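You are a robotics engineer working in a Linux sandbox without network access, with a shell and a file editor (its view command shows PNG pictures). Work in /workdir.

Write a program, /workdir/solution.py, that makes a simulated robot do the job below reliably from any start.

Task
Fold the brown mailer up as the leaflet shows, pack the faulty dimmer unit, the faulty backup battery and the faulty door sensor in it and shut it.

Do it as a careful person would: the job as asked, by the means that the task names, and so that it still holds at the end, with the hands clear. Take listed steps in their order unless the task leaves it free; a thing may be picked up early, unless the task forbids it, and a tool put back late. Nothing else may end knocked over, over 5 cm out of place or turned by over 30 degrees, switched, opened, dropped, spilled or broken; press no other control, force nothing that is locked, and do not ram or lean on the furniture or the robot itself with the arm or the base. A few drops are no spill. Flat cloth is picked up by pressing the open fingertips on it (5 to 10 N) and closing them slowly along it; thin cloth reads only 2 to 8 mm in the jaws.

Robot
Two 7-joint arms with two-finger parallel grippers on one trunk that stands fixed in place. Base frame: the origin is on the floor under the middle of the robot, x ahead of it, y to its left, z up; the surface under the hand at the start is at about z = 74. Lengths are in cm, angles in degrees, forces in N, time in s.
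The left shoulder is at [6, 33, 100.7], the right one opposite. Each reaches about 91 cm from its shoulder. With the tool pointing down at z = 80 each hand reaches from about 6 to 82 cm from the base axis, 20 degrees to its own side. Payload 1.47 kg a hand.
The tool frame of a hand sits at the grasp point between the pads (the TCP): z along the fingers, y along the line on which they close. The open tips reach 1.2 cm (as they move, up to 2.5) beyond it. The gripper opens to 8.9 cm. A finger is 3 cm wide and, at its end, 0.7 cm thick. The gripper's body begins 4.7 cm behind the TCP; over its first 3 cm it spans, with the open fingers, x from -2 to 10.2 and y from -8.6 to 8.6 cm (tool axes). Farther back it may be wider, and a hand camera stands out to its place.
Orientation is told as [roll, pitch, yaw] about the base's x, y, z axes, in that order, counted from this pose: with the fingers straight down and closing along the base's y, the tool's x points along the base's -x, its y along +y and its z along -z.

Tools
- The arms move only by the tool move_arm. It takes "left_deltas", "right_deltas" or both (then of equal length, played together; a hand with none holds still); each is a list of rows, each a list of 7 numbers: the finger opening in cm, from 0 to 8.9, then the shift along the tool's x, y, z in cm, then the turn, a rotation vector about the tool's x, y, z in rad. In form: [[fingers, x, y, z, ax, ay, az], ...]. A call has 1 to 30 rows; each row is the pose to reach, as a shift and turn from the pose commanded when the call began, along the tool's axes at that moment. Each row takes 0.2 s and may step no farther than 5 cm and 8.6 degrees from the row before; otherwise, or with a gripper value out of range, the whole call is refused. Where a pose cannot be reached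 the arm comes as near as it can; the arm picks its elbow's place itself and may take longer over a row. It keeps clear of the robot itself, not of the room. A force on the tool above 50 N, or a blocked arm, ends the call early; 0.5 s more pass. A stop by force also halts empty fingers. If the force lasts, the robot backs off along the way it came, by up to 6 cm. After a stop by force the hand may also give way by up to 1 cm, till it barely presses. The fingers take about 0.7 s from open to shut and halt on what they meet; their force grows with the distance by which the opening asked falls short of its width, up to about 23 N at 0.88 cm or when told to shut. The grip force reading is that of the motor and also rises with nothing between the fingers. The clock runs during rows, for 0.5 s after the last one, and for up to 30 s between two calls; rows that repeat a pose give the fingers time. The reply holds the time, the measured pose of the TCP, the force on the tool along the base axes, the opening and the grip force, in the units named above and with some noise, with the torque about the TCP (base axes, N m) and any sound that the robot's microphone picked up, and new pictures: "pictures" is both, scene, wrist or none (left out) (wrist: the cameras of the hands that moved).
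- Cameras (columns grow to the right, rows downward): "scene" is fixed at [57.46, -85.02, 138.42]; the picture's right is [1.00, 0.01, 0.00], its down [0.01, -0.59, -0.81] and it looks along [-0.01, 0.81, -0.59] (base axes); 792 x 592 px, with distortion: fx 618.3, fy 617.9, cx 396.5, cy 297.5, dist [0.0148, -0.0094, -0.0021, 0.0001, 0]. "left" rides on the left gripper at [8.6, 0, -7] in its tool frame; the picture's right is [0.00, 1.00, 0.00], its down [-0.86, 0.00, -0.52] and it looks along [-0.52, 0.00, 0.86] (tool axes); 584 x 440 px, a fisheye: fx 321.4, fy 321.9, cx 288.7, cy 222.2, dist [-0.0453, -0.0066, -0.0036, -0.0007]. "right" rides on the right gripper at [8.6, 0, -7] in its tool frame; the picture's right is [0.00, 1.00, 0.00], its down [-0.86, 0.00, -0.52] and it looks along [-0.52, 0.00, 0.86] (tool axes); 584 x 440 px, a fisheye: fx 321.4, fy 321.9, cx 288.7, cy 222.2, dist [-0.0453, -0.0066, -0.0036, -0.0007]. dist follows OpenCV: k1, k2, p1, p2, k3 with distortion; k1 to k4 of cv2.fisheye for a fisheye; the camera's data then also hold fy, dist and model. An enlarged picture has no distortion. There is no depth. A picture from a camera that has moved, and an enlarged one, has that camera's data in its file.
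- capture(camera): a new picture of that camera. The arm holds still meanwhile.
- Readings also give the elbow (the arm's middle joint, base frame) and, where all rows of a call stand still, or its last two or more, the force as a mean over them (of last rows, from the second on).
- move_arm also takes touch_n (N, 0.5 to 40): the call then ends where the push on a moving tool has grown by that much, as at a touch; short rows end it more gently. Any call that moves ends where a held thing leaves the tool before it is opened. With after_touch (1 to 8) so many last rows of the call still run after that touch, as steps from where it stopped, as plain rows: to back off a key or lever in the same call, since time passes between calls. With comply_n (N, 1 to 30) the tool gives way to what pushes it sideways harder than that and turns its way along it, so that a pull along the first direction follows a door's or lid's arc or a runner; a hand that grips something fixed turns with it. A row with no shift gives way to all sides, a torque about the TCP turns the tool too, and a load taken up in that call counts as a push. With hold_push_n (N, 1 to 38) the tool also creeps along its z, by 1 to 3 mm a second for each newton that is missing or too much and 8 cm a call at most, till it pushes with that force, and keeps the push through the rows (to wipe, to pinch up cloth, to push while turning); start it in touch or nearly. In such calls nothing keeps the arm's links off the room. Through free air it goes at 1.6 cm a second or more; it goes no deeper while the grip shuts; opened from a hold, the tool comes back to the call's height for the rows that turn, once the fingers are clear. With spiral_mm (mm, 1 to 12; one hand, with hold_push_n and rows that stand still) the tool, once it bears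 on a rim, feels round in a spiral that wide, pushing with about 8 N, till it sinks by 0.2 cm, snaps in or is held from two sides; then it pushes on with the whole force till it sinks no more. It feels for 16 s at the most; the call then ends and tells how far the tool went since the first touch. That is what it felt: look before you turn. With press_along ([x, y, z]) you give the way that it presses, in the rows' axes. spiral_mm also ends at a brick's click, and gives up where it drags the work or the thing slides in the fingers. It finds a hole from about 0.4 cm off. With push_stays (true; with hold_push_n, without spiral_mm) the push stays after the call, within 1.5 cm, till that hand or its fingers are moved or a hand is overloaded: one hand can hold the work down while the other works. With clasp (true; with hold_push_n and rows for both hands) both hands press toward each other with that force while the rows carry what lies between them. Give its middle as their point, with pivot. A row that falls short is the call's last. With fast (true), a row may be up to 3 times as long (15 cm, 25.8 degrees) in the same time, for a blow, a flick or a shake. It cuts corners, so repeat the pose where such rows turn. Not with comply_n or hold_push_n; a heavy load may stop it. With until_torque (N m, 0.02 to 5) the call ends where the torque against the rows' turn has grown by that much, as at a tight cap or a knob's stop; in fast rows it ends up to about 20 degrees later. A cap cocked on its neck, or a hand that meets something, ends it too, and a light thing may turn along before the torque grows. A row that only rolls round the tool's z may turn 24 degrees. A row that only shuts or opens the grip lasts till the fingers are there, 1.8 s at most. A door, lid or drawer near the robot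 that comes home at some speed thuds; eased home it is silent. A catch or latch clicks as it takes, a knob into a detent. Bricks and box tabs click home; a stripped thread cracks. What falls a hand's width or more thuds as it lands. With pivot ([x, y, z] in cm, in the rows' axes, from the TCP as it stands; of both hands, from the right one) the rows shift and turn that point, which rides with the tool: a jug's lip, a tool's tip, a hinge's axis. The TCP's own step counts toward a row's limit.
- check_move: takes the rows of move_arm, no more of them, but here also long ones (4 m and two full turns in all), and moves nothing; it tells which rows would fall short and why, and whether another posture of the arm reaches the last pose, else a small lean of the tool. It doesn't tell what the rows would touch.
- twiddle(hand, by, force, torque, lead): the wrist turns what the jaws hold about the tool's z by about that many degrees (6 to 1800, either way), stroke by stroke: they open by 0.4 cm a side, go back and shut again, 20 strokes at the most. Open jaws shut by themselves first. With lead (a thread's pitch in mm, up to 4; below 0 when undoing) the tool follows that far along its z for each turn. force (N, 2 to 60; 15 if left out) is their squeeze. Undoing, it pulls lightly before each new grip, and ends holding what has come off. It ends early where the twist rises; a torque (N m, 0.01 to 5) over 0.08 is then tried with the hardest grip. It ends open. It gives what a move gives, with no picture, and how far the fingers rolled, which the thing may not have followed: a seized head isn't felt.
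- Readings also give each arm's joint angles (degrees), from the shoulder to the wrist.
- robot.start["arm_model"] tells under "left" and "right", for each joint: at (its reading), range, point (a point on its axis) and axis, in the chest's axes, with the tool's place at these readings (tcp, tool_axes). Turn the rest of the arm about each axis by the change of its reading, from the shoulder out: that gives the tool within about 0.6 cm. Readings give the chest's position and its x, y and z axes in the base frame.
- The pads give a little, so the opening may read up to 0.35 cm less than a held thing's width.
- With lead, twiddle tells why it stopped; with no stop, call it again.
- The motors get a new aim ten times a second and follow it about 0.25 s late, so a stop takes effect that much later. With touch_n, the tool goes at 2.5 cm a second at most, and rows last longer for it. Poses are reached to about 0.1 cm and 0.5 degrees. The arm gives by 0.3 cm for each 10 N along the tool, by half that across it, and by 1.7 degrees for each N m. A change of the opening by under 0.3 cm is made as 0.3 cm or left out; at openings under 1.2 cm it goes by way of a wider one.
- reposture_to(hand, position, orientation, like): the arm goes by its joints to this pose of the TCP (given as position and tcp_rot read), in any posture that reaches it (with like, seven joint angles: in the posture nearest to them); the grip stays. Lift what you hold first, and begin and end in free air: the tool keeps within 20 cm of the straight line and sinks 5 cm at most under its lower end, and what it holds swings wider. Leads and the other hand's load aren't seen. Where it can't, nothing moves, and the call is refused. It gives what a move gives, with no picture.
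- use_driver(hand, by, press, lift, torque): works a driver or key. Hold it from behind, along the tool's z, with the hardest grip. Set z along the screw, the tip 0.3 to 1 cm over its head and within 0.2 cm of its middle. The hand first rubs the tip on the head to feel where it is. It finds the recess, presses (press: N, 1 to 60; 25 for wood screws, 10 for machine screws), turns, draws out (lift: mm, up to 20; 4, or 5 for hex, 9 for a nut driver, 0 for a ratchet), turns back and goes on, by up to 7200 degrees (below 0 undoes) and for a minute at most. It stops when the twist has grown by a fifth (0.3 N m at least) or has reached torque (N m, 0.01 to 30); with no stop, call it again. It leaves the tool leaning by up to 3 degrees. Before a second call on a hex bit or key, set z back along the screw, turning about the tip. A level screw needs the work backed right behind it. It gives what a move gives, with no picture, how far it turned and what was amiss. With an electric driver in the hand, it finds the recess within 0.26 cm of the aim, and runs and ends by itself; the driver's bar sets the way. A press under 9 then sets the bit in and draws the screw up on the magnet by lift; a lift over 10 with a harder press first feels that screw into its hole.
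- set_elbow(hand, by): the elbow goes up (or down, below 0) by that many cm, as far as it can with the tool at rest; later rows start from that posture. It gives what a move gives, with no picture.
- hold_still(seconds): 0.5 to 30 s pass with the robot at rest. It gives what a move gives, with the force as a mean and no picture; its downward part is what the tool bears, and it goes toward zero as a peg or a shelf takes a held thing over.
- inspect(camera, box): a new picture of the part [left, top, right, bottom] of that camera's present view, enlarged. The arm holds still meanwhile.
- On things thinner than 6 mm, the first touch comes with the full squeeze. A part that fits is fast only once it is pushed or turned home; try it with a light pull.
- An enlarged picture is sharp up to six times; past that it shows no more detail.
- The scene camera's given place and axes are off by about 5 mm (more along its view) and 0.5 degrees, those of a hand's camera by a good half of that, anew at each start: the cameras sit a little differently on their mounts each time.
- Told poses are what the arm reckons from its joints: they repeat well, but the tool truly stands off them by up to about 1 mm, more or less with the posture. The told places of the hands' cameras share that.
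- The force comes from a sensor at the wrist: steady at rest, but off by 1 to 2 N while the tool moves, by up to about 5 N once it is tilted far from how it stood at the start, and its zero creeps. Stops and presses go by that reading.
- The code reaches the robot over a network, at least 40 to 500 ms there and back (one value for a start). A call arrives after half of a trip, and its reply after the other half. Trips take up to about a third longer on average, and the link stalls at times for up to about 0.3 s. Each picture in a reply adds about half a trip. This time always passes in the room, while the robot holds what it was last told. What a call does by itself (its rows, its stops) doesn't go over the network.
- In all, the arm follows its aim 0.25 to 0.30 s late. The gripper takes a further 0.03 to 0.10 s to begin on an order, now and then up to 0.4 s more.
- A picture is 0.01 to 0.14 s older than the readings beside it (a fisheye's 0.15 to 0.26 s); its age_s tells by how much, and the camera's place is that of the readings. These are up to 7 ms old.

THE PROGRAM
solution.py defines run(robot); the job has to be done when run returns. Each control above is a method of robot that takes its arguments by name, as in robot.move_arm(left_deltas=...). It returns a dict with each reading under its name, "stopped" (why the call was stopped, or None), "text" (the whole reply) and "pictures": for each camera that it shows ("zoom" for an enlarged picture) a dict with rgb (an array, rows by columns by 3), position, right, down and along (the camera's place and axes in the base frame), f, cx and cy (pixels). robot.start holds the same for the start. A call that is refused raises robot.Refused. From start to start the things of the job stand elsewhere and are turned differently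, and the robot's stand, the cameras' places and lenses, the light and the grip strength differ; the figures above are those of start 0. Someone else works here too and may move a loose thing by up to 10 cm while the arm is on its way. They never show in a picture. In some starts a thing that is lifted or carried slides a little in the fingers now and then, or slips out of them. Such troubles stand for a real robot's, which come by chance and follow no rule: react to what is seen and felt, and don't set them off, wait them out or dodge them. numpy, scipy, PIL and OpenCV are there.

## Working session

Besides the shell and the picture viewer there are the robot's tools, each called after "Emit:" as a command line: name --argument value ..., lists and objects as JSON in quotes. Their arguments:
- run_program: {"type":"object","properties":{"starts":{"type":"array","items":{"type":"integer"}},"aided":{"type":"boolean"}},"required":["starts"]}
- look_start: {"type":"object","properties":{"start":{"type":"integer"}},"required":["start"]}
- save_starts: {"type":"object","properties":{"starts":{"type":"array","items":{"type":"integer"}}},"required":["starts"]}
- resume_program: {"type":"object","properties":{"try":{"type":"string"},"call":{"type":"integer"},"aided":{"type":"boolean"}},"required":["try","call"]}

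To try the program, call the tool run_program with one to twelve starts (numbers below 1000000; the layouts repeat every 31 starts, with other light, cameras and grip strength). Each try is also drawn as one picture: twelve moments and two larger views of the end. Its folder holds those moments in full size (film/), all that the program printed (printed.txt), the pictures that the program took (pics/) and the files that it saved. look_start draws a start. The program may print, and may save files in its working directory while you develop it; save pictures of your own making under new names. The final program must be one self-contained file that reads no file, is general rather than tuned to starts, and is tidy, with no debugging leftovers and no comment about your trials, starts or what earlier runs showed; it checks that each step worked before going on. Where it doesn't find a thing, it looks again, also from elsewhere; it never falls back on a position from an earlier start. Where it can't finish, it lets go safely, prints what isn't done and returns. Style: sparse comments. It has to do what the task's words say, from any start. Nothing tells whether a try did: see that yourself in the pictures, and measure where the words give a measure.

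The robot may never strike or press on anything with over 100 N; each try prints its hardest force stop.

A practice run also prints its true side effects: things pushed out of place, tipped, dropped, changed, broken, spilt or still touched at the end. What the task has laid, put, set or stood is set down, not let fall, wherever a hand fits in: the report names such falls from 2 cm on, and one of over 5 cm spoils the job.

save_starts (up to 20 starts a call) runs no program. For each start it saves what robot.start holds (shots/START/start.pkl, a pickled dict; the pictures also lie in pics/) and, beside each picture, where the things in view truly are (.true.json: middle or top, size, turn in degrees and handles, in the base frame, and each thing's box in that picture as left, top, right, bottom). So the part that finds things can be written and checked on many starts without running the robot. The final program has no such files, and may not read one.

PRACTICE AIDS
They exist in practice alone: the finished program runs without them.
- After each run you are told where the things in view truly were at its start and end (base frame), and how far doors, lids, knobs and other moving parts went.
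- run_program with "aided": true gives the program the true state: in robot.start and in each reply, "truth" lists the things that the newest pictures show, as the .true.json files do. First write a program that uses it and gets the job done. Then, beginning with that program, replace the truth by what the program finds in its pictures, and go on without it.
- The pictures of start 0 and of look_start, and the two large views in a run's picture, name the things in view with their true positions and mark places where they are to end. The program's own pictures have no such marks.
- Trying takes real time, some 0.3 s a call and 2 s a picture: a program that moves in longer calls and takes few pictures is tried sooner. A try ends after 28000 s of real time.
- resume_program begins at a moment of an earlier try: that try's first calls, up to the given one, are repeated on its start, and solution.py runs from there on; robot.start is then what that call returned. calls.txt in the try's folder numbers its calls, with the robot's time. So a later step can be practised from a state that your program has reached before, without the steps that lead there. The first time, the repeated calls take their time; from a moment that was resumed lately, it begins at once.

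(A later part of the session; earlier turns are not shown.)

```bash
cd /workdir; cat dev/f1.py dev/r6.py dev/f2.py dev/r2.py
```

```text
def hold_flap(A, F, h):
    s = SIDE[h]
    pose = tip_pose(F.at(18.5 * s, 0, CARD), F.hand(25 * s, 0, [s, 0, 0]), 8.9, 1.5, 0)
    A.enter(h, pose.up(8))
    A.press(h, pose, 30)
    show(A, 'flap held', h)


def back_wall(A, F):
    def push(angle, r, u, yaw, pitch):
        c, s = cs(angle)
        n = UP * c - F.V * s
        R = orient((-F.U * cs(yaw)[0] - F.V * cs(yaw)[1]) * cs(pitch)[0] - UP * cs(pitch)[1], UP)
        return touching(F.at(u, 5.41, 0.15) + (F.V * c + UP * s) * r - n * 0.15, R, n)
    R = F.hand(0, -30, [0, -1, 0])
    lever = tip_pose(F.at(0, -11.5, CARD), R, 8.9, 1.5, 0)
    under = lambda u: push(33, 11.5, u, 0, 7)
    A.enter('left', lever.up(10))
    A.enter('right', under(22).up(6))
    A.go({'left': lever.up(0.5), 'right': under(17)})
    A.go({'left': lever.up(-2.5)}, cm=0.4); truth(A, 'seesaw')
    A.go({'right': under(7.5)}, cm=2)
    A.go({'left': [lever.up(-2), lever.up(-1.5), lever.up(-1), lever.up(-0.5), lever, lever.up(5)]}, cm=2); truth(A, 'under')
    base = tip_pose(F.at(0, -1.5, CARD), R, 8.9, 1.5, 0)
    A.go({'left': [base.up(4), base.up(3), base.up(2)]})
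    A.press('left', base, 16); show(A, 'held', 'left'); truth(A, 'held')
    way = [(40, 11.5, 7.5, 3, 5), (50, 11.5, 7.5, 6, 5), (60, 11.5, 7.5, 10, 5), (75, 11.5, 7.5, 13, 5), (90, 11.5, 7.5, 15, 5), (105, 11, 7, 18, 10),
           (120, 10, 6.5, 20, 20), (132, 8.5, 5.5, 15, 35), (138, 7.2, 4.5, 10, 45), (141, 6.3, 4, 5, 50)]
    A.go({'right': [push(*k) for k in way[:6] + way[4::-1]]}, cm=1.8); truth(A, 'back')
    A.go({'left': [base.up(2), base.moved(-F.V * 6 + UP * 8), base.moved(-F.U * 22 - F.V * 6 + UP * 10)]})
    F = true_frame(A, F, 'off')
    hold_flap(A, F, 'left')
    F = true_frame(A, F, 'flap held')
    flat = push(*way[-1]).up(-2.6)
    A.go({'right': [push(*k) for k in way[2:]] + [flat.up(k) for k in (2, 1.5, 1, 0.5, 0)]}, cm=1.5); show(A, 'fold'); truth(A, 'fold')
    for _ in range(3):
        short = A.measured('right').p[2] - flat.p[2]
        if short > 0.1 and A.force('right')[2] < 32:
            A.go({'right': [A.cmd['right'].up(-min(short, 0.5))] * 3})
    A.wait(8); show(A, 'fold', 'right'); truth(A, 'fold')
    assert SEEN['Bw'] > 150 or not LIVE(A)
    A.go({'right': [push(*k) for k in way[:2:-1]] + [push(75, 11.5, 18, 5, 0)]}, cm=1.8)
    A.go({'left': A.cmd['left'].up(8)})
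    return true_frame(A, F, 'rest', 'left')


def wall_grip(F, h, angle=90, w=0.0, over=3.8):
    """The front wall's edge, raised to that angle, lies on the front finger's pad."""
    s, lean = SIDE[h], min(28, 90 - angle)
    R = rot(F.U, lean) @ F.hand(20 * s, 0, [s, 0, 0])
    edge = F.at(6.2 * s, -5.41 - 7.2 * cs(angle)[0], 0.15 + 7.2 * cs(angle)[1])
    inward = rot(F.U, lean) @ F.V
    return tip_pose(edge + inward * (w / 2 - 0.15 * min(w, 1)), R, w).back(-over)


def front_wall(A, F):
    base = tip_pose(F.at(4, -0.5, CARD), F.hand(30, 0, [1, 0, 0]), 0.0, 1.5, 0)
    A.enter('right', base.back(9).moved(-F.V * 2)); truth(A, 'in')
    A.go({'right': base.back(3)})
    A.press('right', base, 20); show(A, 'base held', 'right')
    F = true_frame(A, F, 'held')
    start = wall_grip(F, 'left', 0, 8.9, 2.4).moved(-F.V * 2.6)
    A.enter('left', start.up(9))
    way = [wall_grip(F, 'left', a, 8.9 - max(0, a - 30) / 12, 2.4 + max(0, a - 50) / 28) for a in range(0, 91, 6)]
    A.go({'left': [start, start.moved(F.V * 1.8)] + way}, cm=2); show(A, 'swept'); truth(A, 'swept')
    A.go({'left': [wall_grip(F, 'left', 90, w) for w in (3, 2, 1, 0, 0, 0)]}); show(A, 'pinched'); truth(A, 'pinched')
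    A.go({'right': [base.up(1), base.back(10)]}); show(A, 'free', 'left'); truth(A, 'free')
    return F


def ears(A, F, h):
    s = SIDE[h]

    def finger(u, v, z, lean, toward, spin):
        heading = lambda deg: F.U * s * cs(deg)[0] - F.V * cs(deg)[1]
        return tip_pose(F.at(u * s, v, z), orient(-heading(toward) * cs(lean)[1] - UP * cs(lean)[0], heading(spin)))
    back = [finger(*k) for k in (
        (11.0, 13.0, 2.6, 45, 0, 0), (11.0, 9.5, 2.6, 45, 0, 0), (12.2, 7.6, 2.6, 45, 0, 0), (12.5, 6.0, 2.6, 45, 15, 20),
        (12.3, 4.5, 2.6, 40, 30, 45), (11.7, 3.4, 2.6, 32, 45, 65), (10.7, 2.6, 2.6, 26, 60, 78), (9.5, 2.0, 2.6, 23, 70, 78),
        (8.2, 1.8, 2.4, 23, 75, 78), (6.9, 2.0, 2.2, 23, 78, 78), (5.8, 2.6, 2.2, 23, 78, 78))]
    front = [finger(*k, 15, 0, 0) for k in (
        (16.8, 0, 3.2), (16.8, -8.6, 3.2), (12.2, -8.6, 3.2), (12.4, -6.0, 3.2), (12.2, -4.3, 3.2), (11.6, -3.2, 3.2),
        (10.6, -2.5, 3.2), (9.4, -2.2, 3.4), (8.2, -2.1, 3.8), (6.9, -2.3, 4.3), (5.7, -2.9, 4.6))]
    A.enter(h, back[0].moved(F.U * s * 10 + UP * 3))
    for way in (back, front):
        A.go({h: way}, cm=3); A.wait(3); show(A, 'ear', h); truth(A, 'ear')
        A.go({h: way[:5:-1] + [way[6].moved(F.U * s * 3)]}); truth(A, 'ear rest')


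def nudge_back(A, F, h):
    s = SIDE[h]
    at = lambda u, v: tip_pose(F.at(u * s, v, 13.0), F.hand(45 * s, 0, [s, 0, 0]))
    A.enter(h, at(21, 11.5))
    A.go({h: at(12, 11.5)}); truth(A, 'before')
    A.go({h: at(12, 7.55)}, cm=1.0); A.wait(2); show(A, 'nudge', h); truth(A, 'nudge', h)
    A.go({h: [at(12, 9), at(21, 9)]}); truth(A, 'after', h)


def take_wall(A, F, h):
    grip = wall_grip(F, h, 90, 0.0)
    wide = Pose(grip.p, grip.R, 3.0)
    A.enter(h, wide.back(7))
    A.go({h: [wide, grip, grip, grip, grip]}, cm=2); show(A, 'both on wall')
    let_go(A, OTHER[h])


def let_go(A, h, w=4.0, back=8):
    at = A.cmd[h].width(w)
    A.go({h: [at, at, at, at.back(back)]}, cm=3)


def side_wall(A, F, h):
    s, other = SIDE[h], OTHER[h]

    def finger(a, z, lean, w, y):
        """The leading finger's point y from its pad (toward its back) goes to (a, z)."""
        R = F.hand(lean * s, 0, [0, -1, 0])
        inward = -np.sign(R[:, 1] @ F.U * s)
        return tip_pose(F.at(a * s, -1.6, z), R, w, 0, inward * (w / 2 + y))

    def lift(angle, rise=0.0):
        c, k = cs(angle)
        lean, w = 35 - 10 * angle / 90, np.clip((angle - 30) / 6, 0, 8.9)
        if angle < 60:
            return finger(8.83 + 15.2 * c, 15.2 * k + rise, lean, w, 1.3).back(-2.4)
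        return finger(8.98 + 12.9 * c, 12.9 * k, lean, w, 0.7)

    def roll(angle):
        c, k = cs(angle)
        lean = min(30, (180 - angle) / 2)
        w = min(8.9, 2 * 5.3 * cs((180 - angle) / 2)[1] + 1.6)
        return finger(8.83 - 0.85 * angle / 180 - 5.3 * k, 7.45 + 0.3 * k + 5.3 * c, lean, w, 0.7 * (angle < 90))
    level = A.cmd[other]
    tilted = lambda deg: level.turned(F.at(-8.83 * s, 0, 0), F.V, -s * deg)
    A.enter(h, lift(0, 3.2).moved(F.U * s * 2.5 + UP * 6))
    A.go({other: tilted(6), h: lift(0, 3.2).moved(F.U * s * 2.5)}, cm=2, deg=2)
    A.go({h: [lift(0, 3.2), lift(15), lift(20), lift(25), lift(30)], other: [tilted(k) for k in (6, 6, 4, 2, 0)]}, cm=1)
    A.go({h: [lift(a) for a in range(35, 91, 5)]}); truth(A, 'up', other)
    A.go({h: [roll(a) for a in range(10, 91, 10)]})
    A.go({h: [roll(a) for a in range(100, 151, 10)]})
    pinch = tip_pose(F.at(8.485 * s, -1.6, 1.8), F.hand(0, 0, [0, -1, 0]), 0.0)
    rocked = lambda deg, w=0: pinch.turned(F.at(8.485 * s, 0, 1.8), F.V, s * deg).width(w)
    A.go({h: [roll(155), roll(160)]}); truth(A, '160', other)
    A.go({h: [tip_pose(F.at(7.6 * s, -1.6, 1.8), pinch.R, 3.0), tip_pose(F.at(7.8 * s, -1.6, 1.8), pinch.R, 2.4)]})
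    A.go({h: [pinch.moved(-F.U * s * 0.3)] * 4})
    A.go({h: [rocked(k) for k in (2, 4, 6, 8, 8)]})
    A.go({h: [rocked(k) for k in (6, 3, 0, 0)]})
    A.go({h: [rocked(k).up(-0.3) for k in (-2, -4, -6, -6)]}); show(A, 'inward'); truth(A, 'inward')
    A.go({h: [pinch.up(-0.3)] * 2})


def fold(A):
    F = true_frame(A)
    F = back_wall(A, F)
    F = front_wall(A, F)
    ears(A, F, 'right')
    take_wall(A, F, 'right')
    ears(A, F, 'left')
    nudge_back(A, F, 'left')
    truth(A, 'ears', full=True)
    side_wall(A, F, 'left')
    let_go(A, 'right'); truth(A, 'right off')
    side_wall(A, F, 'right')
    let_go(A, 'right'); truth(A, 'right off')
    let_go(A, 'left')
    note('FOLDED', A.robot.n)
    truth(A, 'end', full=True)
    assert SEEN['Row'] > 85 and SEEN['Low'] > 85 or not LIVE(A)


def items(A):
    t = truth(A, 'items')
    out = {}
    for k, v in t.items():
        for name in SIZE:
            if name in k and isinstance(v, dict):
                out[name] = (v['centre'][0], v['centre'][1], v['yaw'])
    note(out)
    return out


def finish(A):
    F = true_frame(A)
    level = CARD
    places = dict(battery=(68.5, 33.3, 136), sensor=(63.1, -23.9, -87), dimmer=(61.1, 32.6, -84))
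    A.enter('right', Pose([40, -29, 98], F.hand(0, 0, [1, 0, 0]), 4))
    places.update(items(A))
    for name in ('battery', 'sensor', 'dimmer'):
        level = pack(A, F, name, places[name], level)
        F = true_frame(A, F)
    zoom_at(A, F.at(0, 0, 6), 12)
    note('PACKED', A.robot.n)
    hold_side(A, F, 'left')
    tuck(A, F, 'right')
    wing(A, F, 'right')
    hold_side(A, F, 'right')
    let_go(A, 'left', 3.2)
    wing(A, F, 'left')
    let_go(A, 'right', 3.2)
    A.enter('right', Pose([50, -29, 98], F.hand(0, 0, [1, 0, 0]), 4))
    F = true_frame(A, F)
    zoom_at(A, F.at(0, 0, 11), 15)
    note('WINGS', A.robot.n)
    shut(A, F, 'left')
    A.enter('left', Pose([50, 29, 98], F.hand(0, 0, [-1, 0, 0]), 4))
    A.wait(5)
    zoom_at(A, F.at(0, 0, 6), 12)
    truth(A, 'end', full=True)


def run(robot):
    A = Arms(Spy(robot))
    fold(A)
    finish(A)


SIZE = {'dimmer': (10.0, 4.0, 1.8), 'battery': (7.0, 4.6, 1.7), 'sensor': (6.2, 4.2, 1.6)}


def grasp(centre, along, width, lean):
    """Fingers across a thing whose underside has its middle at centre; the wrist leans along the thing."""
    R = orient(-UP * cs(lean)[0] - along * cs(lean)[1], along)
    return tip_pose(centre + UP * (0.3 + 1.5 * abs(cs(lean)[1])), R, width)


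def pack(A, F, name, place, level):
    h = 'left' if place[1] > F.o[1] else 'right'
    s, (length, width, thick) = SIDE[h], SIZE[name]
    along = np.array([*cs(place[2]), 0])
    along *= np.sign(along @ [-0.1, s, 0])
    if name == 'dimmer':
        to, lean, tilt, v = -F.U * s * cs(38)[0] - F.V * cs(38)[1], 17, 7, 0.6
    else:
        to, lean, tilt, v = -F.V, 10, 0, 0.3
    take = grasp(np.array([*place[:2], TABLE]), along, width, lean)
    A.enter(h, take.width(width + 2.6).up(7))
    A.go({h: [take.width(width + 2.6).up(1), take.width(width + 2.6)]}, cm=3)
    A.go({h: [take.width(0)] * 4}); show(A, 'taken', h)
    front = np.cross(UP, to) * s
    put = grasp(F.at(0, v, level), to, width, lean).turned(F.at(0, v, level) + front * width / 2, np.cross(UP, front), tilt).width(0)
    over = put.up(8.4 - level).moved(-F.V * 1.2)
    beside = over.moved(F.U * s * 19)
    A.go({h: [take.width(0).up(2.5), beside.up(-5.5).moved(F.U * s * 9), beside.up(-5.5), beside]}, carrying=True); truth(A, 'beside')
    if A.last['stopped']:
        A.go({h: A.cmd[h].width(6).up(6)})
        return pack(A, F, name, items(A)[name], level)
    A.go({h: [over]}, carrying=True); truth(A, 'over')
    A.go({h: [put.up(7.6 - level).moved(-F.V * 0.3), put.up(1)]}, carrying=True); show(A, 'in', h); truth(A, 'in')
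    A.go({h: [put.up(0.3), put.up(-0.3), put.up(-0.3)]}, cm=0.4, touch_n=4, carrying=True); show(A, 'set', h)
    free = A.cmd[h].width(width + 0.8)
    A.go({h: [free] * 3}); truth(A, 'free')
    A.go({h: [free.up(4), over.width(free.w).up(1), beside.width(free.w).up(2), beside.width(free.w).up(2).moved(F.U * s * 9)]})
    return level + thick


def hold_side(A, F, h):
    s = SIDE[h]
    grip = tip_pose(F.at(8.5 * s, -1.3, 4.2), F.hand(0, -24, [0, -1, 0]), 1.0)
    wide = grip.width(3.2)
    A.enter(h, wide.back(7))
    A.go({h: [wide, wide] + [grip.width(0)] * 4}, cm=2); show(A, 'side held', h)


def tuck(A, F, h):
    s = SIDE[h]
    hinge = F.at(0, 5.41, 17.92)
    grip = tip_pose(hinge + F.U * s * 4.7 + UP * 3.6, orient(-F.U * s * cs(20)[0] - UP * cs(20)[1], -UP))
    at = lambda deg, w=0: grip.turned(hinge, F.U, deg).width(w)
    A.enter(h, at(0, 5).back(8))
    A.go({h: [at(0, 5)] + [at(0)] * 4}, cm=3); show(A, 'tuck held', h); truth(A, 'tuck held')
    A.go({h: [at(k) for k in range(8, 113, 8)]}); show(A, 'tuck'); truth(A, 'tuck')
    A.go({h: [at(k) for k in range(104, 55, -8)] + [at(56, 4)] * 3 + [at(56, 4).back(9)]}); truth(A, 'tuck rest')


def wing(A, F, h):
    s = SIDE[h]

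    def roll(angle):
        c, k = cs(angle)
        w = max(4.5 * k + 0.3 + 0.6 * (angle < 115), 3.0 * (angle < 90))
        R = orient(-F.U * s, UP)
        corner = F.at((7.71 + 4.5 * c + 0.15 * k) * s, 5.41 - 4.5 * k + 0.15 * c + 1.2 * max(c, 0), 11.6)
        return tip_pose(corner + F.V * w / 2, R, w)
    start = roll(0).moved(F.V * 2)
    A.enter(h, start.back(8))
    A.go({h: [start] + [roll(a) for a in range(0, 91, 15)]}, cm=3); truth(A, 'wing 90')
    A.go({h: [roll(a) for a in range(100, 161, 10)] + [roll(162)] * 2}); A.wait(4); show(A, 'wing'); truth(A, 'wing')
    A.go({h: [roll(a) for a in range(150, 79, -14)] + [roll(80).back(9)]}); truth(A, 'wing rest')


def shut(A, F, h):
    s = SIDE[h]
    flat = lambda v, z: F.V * v + UP * z

    def jaws(lid, bend, lean, slack=0.0):
        """One fingertip on the lid and the other on the tuck flap."""
        (c, k), (C, K) = cs(lid), cs(lid + bend)
        corner, down = F.at(0, 5.41, 7.45) + flat(-k, c) * 10.47, flat(cs(lean)[1], -cs(lean)[0])
        across = flat(cs(lean)[0], cs(lean)[1])
        on_tuck = corner + flat(-K, C) * min(4.8, corner[2] - TABLE - 8.1) + flat(C, K) * 0.15
        outer = flat(c, k)
        w = max((0.15 + (corner - on_tuck) @ outer) / (across @ outer), (corner - on_tuck) @ across + 0.15) + slack
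        return tip_pose(on_tuck + across * w / 2, orient(down, F.U * s), w)

    def press(lid, r, w, lean):
        c, k = cs(lid)
        R = orient(flat(cs(lean)[1], -cs(lean)[0]), F.U * s)
        return tip_pose(F.at(0, 5.41, 7.45) + flat(-k, c) * r + flat(c, k) * 0.15 - flat(*cs(lean)) * w / 2, R, w)
    start = jaws(0, 45, -12, 1.5)
    A.enter(h, start.up(4).moved(F.U * s * 3))
    A.go({h: [start.up(3), start] + [jaws(0, b, -12, 1.0) for b in range(55, 106, 10)] + [jaws(2, 113, -12, 0.3)]}, cm=3); show(A, 'vee', h); truth(A, 'vee')
    A.go({h: [jaws(a, 115, a / 2 - 12) for a in range(6, 49, 6)]}); show(A, '48', h); truth(A, '48')
    A.go({h: [jaws(a, 115, a / 2 - 12) for a in (52, 56, 60, 64, 66)]}); show(A, '66', h); truth(A, '66')
    A.go({h: [press(66 + 1.2 * k, 6.0, min(8.9, 5.0 + 0.4 * k), 21 - 2.1 * k) for k in range(1, 11)]}); show(A, 'open', h); truth(A, 'open')
    A.go({h: [press(a, 6, 8.9, 0) for a in range(80, 97, 2)]}); show(A, 'down', h); truth(A, 'down')
    A.wait(8); show(A, 'down', h)
    A.go({h: [A.cmd[h].up(k) for k in (0.3, 0.6, 1, 2, 6)]}); truth(A, 'shut', full=True)


def items(A):
    t = truth(A, 'items')
    out = {}
    for k, v in t.items():
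        for name in SIZE:
            if name in k and isinstance(v, dict):
                out[name] = (v['centre'][0], v['centre'][1], v['yaw'], v['centre'][2])
    note(out)
    return out


def run(robot):
    A = Arms(Spy(robot))
    A.cmd['left'].w = A.cmd['right'].w = 4
    F = true_frame(A)
    level = CARD
    assert SEEN.get('Row', 0) > 85 or not LIVE(A)
    A.enter('right', Pose([40, -29, 98], F.hand(0, 0, [1, 0, 0]), 4)); truth(A, 'R away')
    places = items(A)
    take = grasp(np.array([*places['dimmer'][:2], TABLE]), np.array([*cs(places['dimmer'][2]), 0]), 4.0, 0)
    A.enter('left', take.width(6).up(7)); truth(A, 'L away')
    A.go({'left': [take.width(6)] + [take.width(0)] * 4 + [take.width(0).up(1)]}); show(A, 'dimmer', 'left')
    put = take.moved([-7, 12, 0]).width(0)
    A.go({'left': [put.up(1), put, put] + [put.width(6)] * 3 + [put.width(6).up(7)]})
    places['dimmer'] = (*put.p[:2], places['dimmer'][2])
    for name in ('battery', 'sensor', 'dimmer'):
        level = pack(A, F, name, places[name], level)
        F = true_frame(A, F)
        items(A)
        assert abs(F.o[0] - 51.7) < 3 or not LIVE(A)
    zoom_at(A, F.at(0, 0, 6), 12)
    note('PACKED', A.robot.n)
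    hold_side(A, F, 'left'); truth(A, 'held')
    tuck(A, F, 'right')
    wing(A, F, 'right')
    hold_side(A, F, 'right')
    let_go(A, 'left', 3.2)
    wing(A, F, 'left')
    let_go(A, 'right', 3.2)
    A.enter('right', Pose([50, -29, 98], F.hand(0, 0, [1, 0, 0]), 4))
    F = true_frame(A, F)
    zoom_at(A, F.at(0, 0, 11), 15)
    note('WINGS', A.robot.n)
    shut(A, F, 'left')
    A.enter('left', Pose([50, 29, 98], F.hand(0, 0, [-1, 0, 0]), 4))
    A.wait(5)
    zoom_at(A, F.at(0, 0, 6), 12)
    truth(A, 'end', full=True)
```

```bash
cd /workdir; cat dev/see.py; cat dev/tools.py dev/t.sh
```

```text
def mirrored(half):
    return half + [(-u, v) for u, v in half[::-1]]


def oblong(u, v, length, width):
    return [(u + a * length / 2, v + b * width / 2) for a, b in ((1, -1), (1, 1), (-1, 1), (-1, -1))]


class Thing:
    """Flat coloured parts, hinged on one another. A state is a dict of x, y, z, yaw and crease angles."""

    def __init__(self, step):
        self.step, self.parts = step, {}

    def add(self, name, outline, colour='card', heights=(0, CARD), parent=None, hinge=(0, 0), axis=(1, 0)):
        corners, rim, out = np.array(outline, float), [], []
        for a, b in zip(corners, np.roll(corners, -1, 0)):
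            n = max(1, round(np.linalg.norm(b - a) / self.step))
            rim += [a + (b - a) * (k + 0.5) / n for k in range(n)]
            out += [unit([b[1] - a[1], a[0] - b[0], 0])] * n
        level = lambda points: np.c_[points, np.full(len(points), np.mean(heights))]
        self.parts[name] = dict(parent=parent, hinge=np.array([*hinge, CARD / 2]), axis=[*axis, 0], corners=level(corners), rim=level(rim),
                                out=np.array(out), half=np.ptp(heights) / 2, colour=COLOURS.index(colour))
        self.colour = np.concatenate([[p['colour']] * len(p['rim']) for p in self.parts.values()])
        self.part = np.concatenate([[k] * len(p['rim']) for k, p in self.parts.items()])
        return self

    def placed(self, state):
        at = {None: (rot(UP, state['yaw']), np.array([state['x'], state['y'], TABLE + state.get('z', 0)]))}
        for name, p in self.parts.items():
            (R, t), Q = at[p['parent']], rot(p['axis'], state.get(name, 0))
            at[name] = R @ Q, R @ (p['hinge'] - Q @ p['hinge']) + t
        return at

    def rims(self, state):
        """Points along all edges, their outward directions, and the way from each to the part's upper face."""
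        at = self.placed(state)
        rows = [(p['rim'] @ at[k][0].T + at[k][1], p['out'] @ at[k][0].T, np.tile(at[k][0][:, 2] * p['half'], (len(p['rim']), 1)))
                for k, p in self.parts.items()]
        return [np.vstack(column) for column in zip(*rows)]

    def borders(self, state):
        at, t = self.placed(state), np.linspace(0, 1, 4, endpoint=False)[:, None]
        for k, p in self.parts.items():
            corners = p['corners'] @ at[k][0].T + at[k][1]
            yield p['colour'], (corners[:, None] * (1 - t) + np.roll(corners, -1, 0)[:, None] * t).reshape(-1, 3)


COLOURS = ('card', 'red', 'orange', 'blue', 'green', 'black')
MAILER = Thing(0.7)
MAILER.add('base', mirrored([(8.83, -5.41), (8.83, 5.41)]))
MAILER.add('front', mirrored([(8.5, -12.65), (8.5, -5.41)]), parent='base', hinge=(0, -5.41), axis=(-1, 0))
MAILER.add('back', mirrored([(8.5, 5.41), (8.5, 12.71)]), parent='base', hinge=(0, 5.41))
MAILER.add('lid', mirrored([(7.71, 12.71), (7.71, 23.18)]), parent='back', hinge=(0, 12.71))
MAILER.add('tuck', mirrored([(7.26, 23.18), (7.26, 27.8), (7.0, 28.8), (6.25, 29.55), (5.3, 29.85)]), parent='lid', hinge=(0, 23.18))
for hand, sign in SIDE.items():
    for part, parent, outline in (
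            ('front ear', 'front', [(8.5, -12.45), (11.0, -12.3), (13.43, -10.9), (13.43, -5.95), (13.05, -5.6), (8.5, -5.6)]),
            ('back ear', 'back', [(8.5, 5.6), (13.05, 5.6), (13.43, 5.95), (13.43, 10.9), (11.0, 12.3), (8.5, 12.45)]),
            ('wing', 'lid', [(7.71, 13.0), (8.7, 13.1), (9.8, 13.45), (10.8, 14.05), (11.9, 14.9), (13.0, 16.0), (14.05, 17.35),
                             (14.05, 20.2), (7.71, 22.45)]),
            ('outer', 'base', [(8.83, -5.47), (16.12, -5.47), (16.12, 5.47), (8.83, 5.47)]),
            ('top', hand + ' outer', [(16.12, -5.07), (16.81, -5.07), (16.81, 5.07), (16.12, 5.07)]),
            ('inner', hand + ' top', [(16.81, -5.05), (24.0, -4.77), (24.0, 4.77), (16.81, 5.05)])):
        MAILER.add(f'{hand} {part}', [(u * sign, v) for u, v in outline[::sign]], parent=parent, hinge=(outline[0][0] * sign, 0), axis=(0, -sign))

SIZE = {'battery': (7.0, 4.6, 1.7), 'sensor': (6.2, 4.2, 1.6), 'dimmer': (10.0, 4.0, 1.8)}
ITEMS = {
    'battery': Thing(0.7).add('body', oblong(0, 0, 6.9, 4.5), 'green', (0.3, 1.4)).add('label', oblong(0, 0.75, 3.5, 1.2), 'red', (1.7, 1.7)),
    'sensor': Thing(0.7).add('body', oblong(0, 0, 6.1, 4.1), 'black', (0.2, 1.4)).add('label', oblong(1.25, 0, 3.0, 1.5), 'red', (1.6, 1.6)),
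    'dimmer': Thing(0.5).add('in', oblong(-4.1, 0, 1.2, 2.9), 'orange', (1.8, 1.8)).add('out', oblong(4.1, 0, 1.2, 2.9), 'blue', (1.8, 1.8))
                        .add('label', oblong(0, 0.85, 4.0, 1.25), 'red', (1.8, 1.8))}


def sample(image, at):
    flat = np.nan_to_num(at, nan=-9).astype(np.float32).reshape(-1, 2)
    padded = np.resize(flat, (len(flat) // 1024 + 1, 1024, 2))
    values = cv2.remap(image, padded, None, cv2.INTER_LINEAR, borderValue=np.nan)
    return values.ravel()[:len(flat)].reshape(at.shape[:-1])


class View:
    """One picture, as a map for each colour; mounts holds the known errors of the cameras' places."""

    def __init__(self, name, picture, mounts):
        self.name, self.lens, self.mounts = name, picture, mounts
        self.place = np.array(picture['position'], float)
        self.axes = np.array([picture[k] for k in ('right', 'down', 'along')], float)
        rgb = cv2.GaussianBlur(np.asarray(picture['rgb'], np.float32), (0, 0), 0.6)
        some = rgb[::3, ::3].reshape(-1, 3)
        grey = some[(np.ptp(some, axis=1) < 0.2 * some.max(1)) & (some.min(1) > 40)]
        white = np.median(grey[grey.sum(1) >= np.median(grey.sum(1))], 0) if len(grey) else 150
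        r, g, b = np.moveaxis(rgb / white, 2, 0)
        self.light = (r + g + b) / 3
        ramp = lambda value, low, high: np.clip((value - low) / (high - low), 0, 1).astype(np.float32)
        total, hue = r + g + b + 0.15, (r - g) / np.maximum(r - b, 0.02)
        warm = (r - b) / total
        self.maps = [ramp(warm, 0.02, 0.105) * ramp(hue, 0.1, 0.25) * ramp(hue, 0.9, 0.7) * ramp(warm, 0.4, 0.33),
                     ramp((r - g) / total, 0.05, 0.25) * ramp(hue, 0.75, 0.9),
                     ramp(warm, 0.08, 0.3) * ramp(hue, 0.85, 0.72),
                     ramp(-warm, 0.03, 0.2),
                     ramp((g - (r + b) / 2) / total, 0.02, 0.14),
                     ramp(np.maximum(r, g), 0.65, 0.35)]

    def pixels(self, points, trial=None):
        error = np.array([(trial or {}).get((self.name, k), self.mounts.get((self.name, k), 0)) for k in range(6)])
        local = (points - self.place) @ self.axes.T - error[:3]
        x, y, z = np.moveaxis(local + np.cross(local, np.radians(error[3:])), -1, 0)
        k = self.lens.get('dist')
        if self.lens.get('model') == 'fisheye':
            r = np.hypot(x, y) + 1e-9
            t = np.arctan2(r, z)
            scale = np.where(t < 1.0, t * np.polyval([*k[::-1], 1], t * t) / r, np.nan)
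            a, b = x * scale, y * scale
        else:
            z = np.where(z > 0.7 * np.hypot(x, y), z, np.nan)
            a, b = x / z, y / z
            if k is not None:
                r = a * a + b * b
                scale = 1 + r * (k[0] + r * (k[1] + r * k[4]))
                a, b = a * scale + 2 * k[2] * a * b + k[3] * (r + 2 * a * a), b * scale + k[2] * (r + 2 * b * b) + 2 * k[3] * a * b
        return np.stack([self.lens['cx'] + self.lens['f'] * a, self.lens['cy'] + self.lens.get('fy', self.lens['f']) * b], -1)

    def outline(self, thing, state):
        """The edge points that should border on another colour here: index, face, pixel, outward direction, cm a pixel."""
        points, out, half = thing.rims(state)
        along = np.cross(half + 1e-6 * UP, out)
        middle = self.pixels(points, state)
        tangent = self.pixels(points + 0.05 * along / np.linalg.norm(along, axis=1)[:, None], state) - middle
        length = np.linalg.norm(tangent, axis=1)
        normal = tangent[:, ::-1] * [1, -1] / length[:, None]
        gain = lambda shift: ((self.pixels(points + shift, state) - middle) * normal).sum(1)
        normal *= np.sign(gain(0.05 * out))[:, None]
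        face = np.sign(gain(half))
        pixel = self.pixels(points + half * np.nan_to_num(face)[:, None], state)
        scale = np.linalg.norm(points - self.place, axis=1) / self.lens['f']
        covered = np.zeros((len(COLOURS), *self.light.shape), np.float32)
        for colour, border in thing.borders(state):
            border = self.pixels(border, state)
            border = border[np.isfinite(border[:, 0])]
            if len(border) > 2:
                cv2.fillPoly(covered[colour], [np.round(border * 16).astype(np.int32)], 1.0, shift=4)
        free = length * scale > 0.012
        for colour in set(thing.colour):
            mine = thing.colour == colour
            for step in (2.5, 4.5):
                free[mine] &= sample(covered[colour], (pixel + normal * step)[mine]) < 0.1
        index = np.flatnonzero(free)
        return index, face[index], pixel[index], normal[index], scale[index]

    def edges(self, thing, state, window):
        """Where the outline really is, within a window in cm; also how many of its points lie in the picture."""
        index, face, pixel, normal, scale = self.outline(thing, state)
        if not len(index):
            return (index, face, pixel, normal, scale), 0
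        reach = int(min(60, window / scale.min())) + 1
        steps = np.arange(-reach - 3, reach + 4)
        profile = np.zeros((len(index), len(steps)))
        for colour in set(thing.colour):
            mine = thing.colour[index] == colour
            profile[mine] = sample(self.maps[colour], pixel[mine, None] + normal[mine, None] * steps[:, None])
        spans = np.lib.stride_tricks.sliding_window_view(profile, 7, axis=1)
        inside, outside = spans[..., :2].mean(2), spans[..., 5:].mean(2)
        away = np.abs(steps[3:-3]) * scale[:, None] / window
        merit = np.nan_to_num(spans[..., :3].mean(2) - spans[..., 4:].mean(2)) - 0.25 * away - (away > 1)
        rows, best = np.arange(len(index)), merit.argmax(1)
        inside, outside = inside[rows, best], outside[rows, best]
        good = (inside - outside > 0.5) & (merit[rows, best] > 0.15)
        offset = steps[3:-3][best] - 2.5 + (spans[rows, best, 1:6].sum(1) - 5 * outside) / np.maximum(inside - outside, 0.5)
        return tuple(a[good] for a in (index, face, pixel + normal * offset[:, None], normal, scale)), len(index)


def fit(thing, views, guess, spread, windows=(2.0, 1.3, 0.8, 0.5, 0.4)):
    """Adjust the entries named in spread till the outlines match. Gives the state, the share that matches and each entry's doubt."""
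    state, keys = dict(guess), list(spread)
    prior = np.array([1 / spread[k] ** 2 for k in keys])

    def misfit(trial):
        points, _, half = thing.rims(trial)
        return np.concatenate([((v.pixels(points[i] + half[i] * face[:, None], trial) - pixel) * normal).sum(1) * scale
                               for v, ((i, face, pixel, normal, scale), _) in zip(views, found)])
    for window in windows:
        found = [v.edges(thing, state, window) for v in views]
        r = misfit(state)
        J = np.nan_to_num(np.column_stack([(misfit({**state, k: state.get(k, 0) + 0.02}) - r) / 0.02 for k in keys]))
        r, step = np.nan_to_num(r, nan=9), np.zeros(len(keys))
        moved = np.array([state.get(k, 0) - guess.get(k, 0) for k in keys])
        for softness in (0.6, 0.4, 0.25, 0.25):
            weight = 16 / (1 + ((r + J @ step) / (softness * window + 0.05)) ** 2) ** 2
            H = J.T * weight @ J + np.diag(prior)
            step = -np.linalg.solve(H, J.T @ (weight * r) + prior * moved)
        state.update({k: state.get(k, 0) + d for k, d in zip(keys, step)})
    share = (np.abs(r + J @ step) < 0.25).sum() / max(20, sum(n for _, n in found))
    return state, share, dict(zip(keys, np.sqrt(np.diag(np.linalg.inv(H)))))


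def scan(thing, views, state, places, yaws, margin):
    """The place and yaw, out of these, at which the colours change best across the thing's outline."""
    points, out, _ = thing.rims(dict(state, x=0, y=0, yaw=0))
    places = np.c_[places, np.zeros(len(places))]
    chosen = [v.outline(thing, state)[0] for v in views] if len(yaws) < 40 else []
    index = np.unique(np.concatenate(chosen)) if chosen else np.flatnonzero(exposed(thing, state))
    index = index[::max(1, len(index) // 90)]
    best = (-1, state)
    for yaw in yaws:
        pair = np.stack([points[index] - out[index] * margin, points[index] + out[index] * margin]) @ rot(UP, yaw).T
        score = np.zeros(len(places))
        for view in views:
            pixels = view.pixels(pair[:, None] + places[None, :, None])
            for colour in set(thing.colour):
                inner, outer = sample(view.maps[colour], pixels[:, :, thing.colour[index] == colour])
                score += np.nansum(inner - outer, axis=1) / len(index)
        k = score.argmax()
        if score[k] > best[0]:
            best = score[k], dict(state, x=places[k, 0], y=places[k, 1], yaw=yaw)
    return best


def exposed(thing, state):
    above = View('above', dict(position=[state['x'], state['y'], TABLE + 200], right=[0, -1, 0], down=[-1, 0, 0], along=-UP,
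                               f=1000, cx=200, cy=200, rgb=np.zeros((400, 400, 3))), {})
    return np.isin(np.arange(len(thing.colour)), above.outline(thing, state)[0])


def grid(x, y, dx, dy, step):
    return np.mgrid[x - dx:x + dx + 1e-6:step, y - dy:y + dy + 1e-6:step].reshape(2, -1).T


def find_item(name, view, places, z=0.0):
    """The item's state in this view, found by its red label among these places, or None."""
    thing, best = ITEMS[name], (0.5, None)
    red = sample(view.maps[1], view.pixels(np.c_[places, np.full(len(places), TABLE + z + SIZE[name][2])]))
    spots = places[np.nan_to_num(red) > 0.5]
    for _ in range(8):
        if len(spots) < 4:
            break
        spot = spots[np.linalg.norm(spots - spots[0], axis=1) < 4].mean(0)
        spots = spots[np.linalg.norm(spots - spot, axis=1) > 3]
        score, state = scan(thing, [view], dict(x=spot[0], y=spot[1], z=z, yaw=0), grid(*spot, 2.1, 2.1, 0.7), np.arange(0, 360, 9), 0.6)
        if score > 0.25:
            state, share, _ = fit(thing, [view], state, dict(x=1, y=1, yaw=10), (1.0, 0.7, 0.5, 0.4))
            if share > best[0]:
                best = share, dict(state, share=share)
    return best[1]


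def table_edge(views):
    """The near edge as x = a + b * y, from where the light top gives way to the darker floor."""
    xs, ys, found = np.arange(30, 60, 0.1), np.arange(-50, 51, 1.5), []
    for view in views:
        pixels = view.pixels(np.stack(np.broadcast_arrays(xs, ys[:, None], TABLE), -1))
        light, card = sample(view.light, pixels), sample(view.maps[0], pixels)
        for y, row, brown in zip(ys, light, card):
            spans = np.lib.stride_tricks.sliding_window_view(np.where(brown < 0.5, row, np.nan), 41)
            floor, top = np.median(spans[:, :15], axis=1), np.median(spans[:, 21:], axis=1)
            rise = np.nan_to_num((spans[:, 21:24].mean(1) - spans[:, 17:20].mean(1)) * (floor > 0.25) * (floor < 0.88 * top) * (top > 0.7))
            if rise.max() > 0.08:
                found.append((y, xs[20 + rise.argmax()]))
    if len(found) < 12:
        return None
    y, x = np.array(found).T
    lines = [(a, b) for a in np.arange(30, 60, 0.2) for b in np.arange(-0.1, 0.101, 0.005)]
    a, b = max(lines, key=lambda k: (np.abs(k[0] + k[1] * y - x) < 0.35).sum())
    near = np.abs(a + b * y - x) < 0.5
    return np.polyfit(y[near], x[near], 1)[::-1] if near.sum() >= 12 and np.ptp(y[near]) > 30 else None


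import sys, json, glob, time, pickle
np.set_printoptions(precision=2, suppress=True, linewidth=170)


def load(png):
    p = json.load(open(png[:-4] + '.json'))
    for k in ('position', 'right', 'down', 'along'):
        p[k] = np.array(p[k], float)
    p['rgb'] = cv2.imread(png)[:, :, ::-1].copy()
    return p


def things(n):
    T = {}
    for f in glob.glob(f'/workdir/shots/{n}/pics/*.true.json'):
        j = json.load(open(f)); j = j if isinstance(j, list) else j.get('things', j.get('truth'))
        for t in j:
            T[t['name']] = t
    return T


def start_views(n, mounts):
    return [View(c, load(f'/workdir/shots/{n}/pics/000_{c}.png'), mounts) for c in ('scene', 'left', 'right')]


def pic_view(f, mounts):
    n = f.split('_')[-1][:-4]
    return View(n, load(f), mounts)


def draw(v, thing, state, window=0.4, k=1.0, crop=True):
    im = np.clip(v.lens['rgb'][:, :, ::-1] * 1.25, 0, 255).astype(np.uint8)
    im = cv2.resize(im, None, fx=k, fy=k, interpolation=cv2.INTER_CUBIC)
    q = lambda p: (int(round((p[0] + 0.5) * k - 0.5)), int(round((p[1] + 0.5) * k - 0.5)))
    o = v.outline(thing, state)
    for p in o[2]:
        cv2.circle(im, q(p), 1, (255, 0, 0), -1)
    for p in v.edges(thing, state, window)[0][2]:
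        cv2.circle(im, q(p), 1, (0, 0, 255), -1)
    return im


def sheet(ims, cols, w, out='/workdir/v/a.png'):
    ims = [cv2.resize(i, (w, int(w * 0.75)), interpolation=cv2.INTER_AREA) for i in ims]
    ims += [ims[0] * 0] * (-len(ims) % cols)
    cv2.imwrite(out, np.vstack([np.hstack(ims[i:i + cols]) for i in range(0, len(ims), cols)]))


wrap = lambda a, p=360: (a + p / 2) % p - p / 2
#!/bin/bash
# run a perception script (stdin) with the dev files loaded
mkdir -p /tmp/see; cd /tmp/see; (cd /workdir/dev; cat lib.py see.py ${FILES} tools.py; cat) > g.py; python3 g.py "$@"
```

```bash
cd /workdir; cat dev/chk.py dev/dry.sh dev/r4.py dev/g.sh; sed -n 1,125p dev/geo.py
```

```text
from scipy.spatial import cKDTree


def _box(x0, x1, y0, y1, z0, z1, s=0.8):
    g = [np.linspace(a, b, max(2, int(abs(b - a) / s) + 2)) for a, b in ((x0, x1), (y0, y1), (z0, z1))]
    P = np.stack(np.meshgrid(*g, indexing='ij'), -1).reshape(-1, 3)
    on = np.zeros(len(P), bool)
    for k in range(3):
        on |= (P[:, k] == g[k][0]) | (P[:, k] == g[k][-1])
    return P[on]


_CLOUD = {}


def cloud(w):
    w = round(w * 2) / 2
    if w not in _CLOUD:
        t, e = tip_length(w), 5.1 + 3.65 * w / 8.9
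        parts = {}
        parts['pad'] = np.vstack([_box(-1.6, 1.6, s * w / 2, s * (w / 2 + 0.68), t - 4.1, t, 0.5) for s in (-1, 1)])
        parts['rib'] = np.vstack([_box(-0.8, 0.8, s * w / 2, s * (w / 2 + 1.3), t - 5, t - 0.9, 0.5) for s in (-1, 1)])
        parts['link'] = np.vstack([_box(-1.5, 1.5, s * w / 2, s * e, t - 8.5, t - 5.9) for s in (-1, 1)])
        parts['body'] = np.vstack([_box(-2.6, 2.6, -5.1, 5.1, -4.7, -8), _box(-3.75, 3.75, -5.1, 5.1, -8, -15.3)])
        parts['black'] = _box(-5.7, -3.2, -2, 2, -8.3, -11.9)
        parts['cam'] = np.vstack([_box(7.7, 11, -1.8, 1.8, -6.6, -10), _box(3, 9, -1, 1, -10, -12)])
        a = np.linspace(0, 2 * np.pi, 24)
        parts['wrist'] = np.array([[4.8 * np.cos(k), 4.8 * np.sin(k), z] for k in a for z in np.arange(-30, -15, 1.2)])
        _CLOUD[w] = np.vstack(list(parts.values())), np.concatenate([[k] * len(v) for k, v in parts.items()])
    return _CLOUD[w]


def clearance(a, b):
    (Pa, na), (Pb, nb) = cloud(a.w), cloud(b.w)
    d, i = cKDTree(Pb @ b.R.T + b.p).query(Pa @ a.R.T + a.p)
    k = d.argmin()
    return d[k], na[k], nb[i[k]]


class Kin:
    def __init__(self, m):
        self.at, self.lim = np.radians(m['at']), np.radians(m['range'])
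        self.pt, self.ax = np.array(m['point']) + [0, 0, 100.7], np.array(m['axis'])
        self.tcp, self.axes = np.array(m['tcp']) + [0, 0, 100.7], np.array(m['tool_axes']).T
        self.q = self.at.copy()

    def fk(self, q):
        R, t, P, Ax = np.eye(3), np.zeros(3), [], []
        for p, a, d in zip(self.pt, self.ax, q - self.at):
            P.append(R @ p + t); Ax.append(R @ a)
            Q = Rot.from_rotvec(a * d).as_matrix()
            t = t + R @ (p - Q @ p); R = R @ Q
        return R @ self.tcp + t, R @ self.axes, np.array(P), np.array(Ax)

    def track(self, to):
        q = self.q
        mid, half = self.lim.mean(1), (self.lim[:, 1] - self.lim[:, 0]) / 2
        for it in range(40):
            p, R, P, Ax = self.fk(q)
            e = np.r_[to.p - p, 20 * Rot.from_matrix(to.R @ R.T).as_rotvec()]
            if np.linalg.norm(e) < 0.03 and it > 2:
                break
            J = np.vstack([np.cross(Ax, p - P).T, 20 * Ax.T])
            x = (q - mid) / half
            W = np.diag(np.where(np.abs(x) > 0.985, 0.02, 1.0))
            Ji = W @ J.T @ np.linalg.inv(J @ W @ J.T + 1.0 * np.eye(6))
            g = -0.1 * x ** 7 * (it < 8)
            g[1] += 0.0
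            dq = Ji @ e + (np.eye(7) - Ji @ J) @ g
            q = np.clip(q + dq * min(1, 0.2 / (np.abs(dq).max() + 1e-9)), *self.lim.T)
        self.q = q
        return np.linalg.norm(e), P


class Dry:
        pass

    def __init__(self, start):
        self.start, self.n = start, 0
        self.at = {h: Pose(start[h + '_position'], rpy(*start[h + '_tcp_rot']), 8.9) for h in HANDS}
        self.t = 0
        self.kin = {h: Kin(start['arm_model'][h]) for h in HANDS}

    def reply(self):
        r = dict(self.start, stopped=None, text='', time_s=round(self.t, 1))
        for h in HANDS:
            q = self.at[h]
            r[h + '_joint angles'] = np.degrees(self.kin[h].q).tolist()
            r.update({h + '_position': list(q.p.round(2).tolist()), h + '_tcp_rot': list(to_rpy(q.R)), h + '_width': q.w, h + '_force': [0, 0, 20.0 * float((cloud(q.w)[0] @ q.R.T + q.p)[:, 2].min() < TABLE + 0.25)]})
        return r

    def move_arm(self, **kw):
        self.n += 1
        base = dict(self.at)
        n = len(kw.get('left_deltas') or kw.get('right_deltas'))
        self.t += 0.2 * n + 0.8
        worst, floor, miss = (99,), (99,), (0,)
        for i in range(n):
            for h in HANDS:
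                if kw.get(h + '_deltas'):
                    r, c = kw[h + '_deltas'][i], base[h]
                    q = self.at[h] = Pose(c.p + c.R @ r[1:4], c.R @ Rot.from_rotvec(r[4:]).as_matrix(), r[0])
                    e, J = self.kin[h].track(q)
                    miss = max(miss, (round(float(e), 1), h, i, np.degrees(self.kin[h].q).round().tolist()))
                    floor = min(floor, (round(float(J[2:6, 2].min()) - TABLE - 5.5, 1), h, 'arm', i))
                    P, names = cloud(q.w)
                    X = P @ q.R.T + q.p
                    m = ((X[:, 0] > EDGE) | (X[:, 0] < 17)) & (names != 'pad') & (names != 'rib')
                    if m.any():
                        k = X[m, 2].argmin()
                        floor = min(floor, (round(float(X[m, 2][k]) - TABLE, 1), h, str(names[m][k]), i))
            c = clearance(self.at['left'], self.at['right'])
            worst = min(worst, (round(float(c[0]), 1), str(c[1]), str(c[2]), i))
        if worst[0] < 3:
            note('   !! hands', self.n, worst)
        if miss[0] > 0.3:
            note('   !! reach', self.n, miss)
        if floor[0] < 0.3:
            note('   !! table', self.n, floor)
        return self.reply()

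    def reposture_to(self, hand, position, orientation, like=None):
        self.n += 1
        self.t += 4
        q = self.at[hand] = Pose(position, rpy(*orientation), self.at[hand].w)
        K = self.kin[hand]
        K.q = np.radians(like).astype(float)
        for _ in range(3):
            e, J = K.track(q)
        if e > 0.3:
            note('   !! reposture', self.n, e)
        return self.reply()

    def __getattr__(self, k):
        return lambda **kw: self.reply()


EDGE = 45.7 + DX
if __name__ == '__main__':
    import pickle, sys
    run(Dry(pickle.load(open('/workdir/shots/%s/start.pkl' % (sys.argv[1] if len(sys.argv) > 1 else 261), 'rb'))))
#!/bin/bash
mkdir -p /tmp/dry; cd /tmp/dry; cat /workdir/solution.py /workdir/dev/chk.py > d.py; python3 d.py $1 && grep -B1 '!!' log.txt | cut -c1-120


def eye(C, T, up=UP):
    a = unit(T - C)
    r = unit(np.cross(a, up))
    R = np.column_stack([r, np.cross(a, r), a]) @ np.array([[0, 1, 0], [-0.857, 0, -0.515], [-0.515, 0, 0.857]])
    return Pose(C - R @ [8.6, 0, -7], R, 8.9)


def run(robot):
    global truth
    A = Arms(Spy(robot))
    A.cmd['left'].w = A.cmd['right'].w = 4
    F = true_frame(A)
    A.enter('right', eye(F.at(27, -9, 17), F.at(0, -3, 7)))
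    plain = truth
    truth = lambda A, tag='', cam='right', **k: plain(A, tag, 'right', **k)
    truth(A, full=True)
    shut(A, F, 'left')
    A.wait(5)
    truth(A, 'end', full=True)
#!/bin/bash
# run a geometry script (stdin) with the dev files loaded
mkdir -p /tmp/geo; cd /tmp/geo; (cd /workdir/dev; cat lib.py model.py dbg.py ${FILES:-f1.py} geo.py; cat) > g.py; python3 g.py
import numpy as np
from scipy.spatial import ConvexHull


def _hull(P, s=0.35):
    P = np.array(P, float); H = ConvexHull(P); out = []
    for tri in H.simplices:
        a, b, c = P[tri]
        n = int(max(np.linalg.norm(a - b), np.linalg.norm(a - c), np.linalg.norm(b - c)) / s) + 1
        i, j = np.mgrid[:n + 1, :n + 1].reshape(2, -1); m = i + j <= n
        out.append(a + np.outer(i[m] / n, b - a) + np.outer(j[m] / n, c - a))
    X = np.vstack(out)
    _, k = np.unique(np.round(X / (s * 0.6)), axis=0, return_index=True)
    return np.vstack([X[k], P])


_HC = {}


def hand_cloud(w):
    w = round(w * 5) / 5
    if w not in _HC:
        t, h = tip_length(w), w / 2
        parts = {}
        for s, nm in ((-1, 'A'), (1, 'B')):
            f = _hull([(x, s * (h + y), t - d) for x in (-1.5, 1.5) for y in (0, 0.68) for d in (0, 4.1)] +
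                      [(x, s * (h + y), t - d) for x in (-0.8, 0.8) for y, d in ((1.3, 0.9), (3.3, 6.0), (2.7, 6.8), (0.5, 4.8))])
            parts['tip' + nm] = f[f[:, 2] > t - 2.0]
            parts['fin' + nm] = f[f[:, 2] <= t - 2.0]
            e = 5.1 + 3.7 * (w / 8.9) ** 0.8
            parts['link' + nm] = _hull([(x, s * y, z) for x in (-1.2, 1.2) for y, z in ((h + 3.3, t - 6), (h + 0.6, t - 4.6), (e, -5.6 - 1.4 * w / 8.9), (e - 0.3, -7.5), (2, -7.6), (3.5, -9))], 0.5)
        parts['body'] = _hull([(x * a, y * b, z) for a in (-1, 1) for b in (-1, 1) for x, y, z in ((2.0, 4.6, -4.7), (2.0, 5.3, -5.6), (2.6, 5.3, -8), (3.75, 4.5, -12), (3.75, 3.75, -15.3))], 0.5)
        parts['black'] = _hull([(x, y, z) for x in (-5.7, -3) for y in (-2, 2) for z in (-8.3, -11.9)], 0.5)
        parts['cam'] = np.vstack([_hull([(x, y, z) for y in (-1.7, 1.7) for x, z in ((7.3, -7.7), (10.0, -6.1), (11.4, -8.4), (8.7, -10))], 0.5),
                                  _hull([(x, y, z) for y in (-0.7, 0.7) for x, z in ((9, -9), (9.5, -10), (3, -13), (3.5, -14.2))], 0.6)])
        a = np.linspace(0, 2 * np.pi, 30)
        parts['wrist'] = np.array([[4.6 * np.cos(k), 4.6 * np.sin(k), z] for k in a for z in np.arange(-28, -15, 1.0)])
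        _HC[w] = parts
    return _HC[w]


def _poly_dist(P, poly):
    poly = np.array(poly, float); a = poly; b = np.roll(poly, -1, 0); e = b - a
    d = P[:, None, :] - a[None]
    t = np.clip((d * e).sum(-1) / (e * e).sum(-1), 0, 1)
    dist = np.linalg.norm(d - t[..., None] * e, axis=-1).min(1)
    cr = e[None, :, 0] * d[..., 1] - e[None, :, 1] * d[..., 0]
    inside = (cr >= 0).all(1) | (cr <= 0).all(1)
    return np.where(inside, 0, dist)


def gaps(F, pose, angles, limit=0.8, skip=()):
    pl, out = placed(angles), []
    for part, P in hand_cloud(pose.w).items():
        X = (P @ pose.R.T + pose.p - F.o) @ F.R
        if X[:, 2].min() < limit - 0.3:
            out.append((round(float(X[:, 2].min()), 1), part, 'table'))
        for name in PANELS:
            R, t = pl[name]
            L = (X - t) @ R
            near = np.abs(L[:, 2] - 0.15) < limit + 0.2
            if near.any():
                L = L[near]
                d = np.hypot(_poly_dist(L[:, :2], PANELS[name][3]), L[:, 2] - 0.15) - 0.15
                if d.min() < limit:
                    out.append((round(float(d.min()), 1), part, name))
    return [g for g in sorted(out) if (g[1][:3], g[2]) not in skip]


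def report(tag, F, pose, angles, **kw):
    print(tag, '; '.join(f'{p}/{n} {d}' for d, p, n in gaps(F, pose, angles, **kw)))


def picture(F, poses, angles, views=((0, 0), (90, 0), (0, 90), (35, 30)), k=13, size=390, centre=(0, 0, 9)):
    ims = []
    for az, el in views:
        look = rot(UP, az) @ np.array([0, cs(el)[0], -cs(el)[1]]); right = rot(UP, az) @ np.array([1., 0, 0]); up = np.cross(right, look)
        im = np.full((size, size, 3), 255, np.uint8)
        pr = lambda X: np.stack([size / 2 + k * (X - centre) @ right, size / 2 - k * (X - centre) @ up], -1).round().astype(np.int32)
        for pose, col in zip(poses, ((200, 120, 120), (120, 180, 120), (120, 120, 220))):
            for part, P in hand_cloud(pose.w).items():
                q = pr((P @ pose.R.T + pose.p - F.o) @ F.R)
                q = q[(q >= 0).all(1) & (q < size).all(1)]
                im[q[:, 1], q[:, 0]] = (0, 0, 0) if part[:3] in ('tip', 'fin') else col
        pl = placed(angles)
        for name in PANELS:
            R, t = pl[name]
            X = np.c_[np.array(PANELS[name][3]), np.full(len(PANELS[name][3]), 0.15)] @ R.T + t
            cv2.polylines(im, [pr(X)], True, (0, 90, 200), 1)
        ims.append(im)
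    return np.hstack(ims)


def touch_to(F, pose, angles, panel, n, parts=('tip', 'fin')):
    """slide along n until the fingers touch the panel"""
    R, t = placed(angles)[panel]
    P = np.vstack([v for k, v in hand_cloud(pose.w).items() if k[:3] in parts])
    L = ((P @ pose.R.T + pose.p - F.o) @ F.R - t) @ R
    m = _poly_dist(L[:, :2], PANELS[panel][3]) < 0.05
    nl = (n @ F.R) @ R
    d = (-(L[m, 2] - 0.15) * np.sign(nl[2]) - 0.15) / abs(nl[2])
    k = d.argmin()
    return pose.moved(n * d[k]), L[m][k]


class Rec:
    """stands in for Arms and records the poses"""
    def __init__(self, **cmd):
        self.cmd, self.log = dict(cmd), []
    def go(self, paths, **k):
        for h, p in paths.items():
            for q in [p] if isinstance(p, Pose) else p:
                self.log.append((h, q)); self.cmd[h] = q
        return {'text': 'click', 'stopped': None}
    def enter(self, h, q): self.go({h: q})
    def press(self, h, q, n): self.go({h: q})
    def measured(self, h): return self.cmd[h]
    def force(self, h): return np.array([0, 0, 40.])
    def __getattr__(self, k): return lambda *a, **kw: None


show = truth = lambda *a, **k: None
true_frame = lambda A, F=None, *a: F
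```

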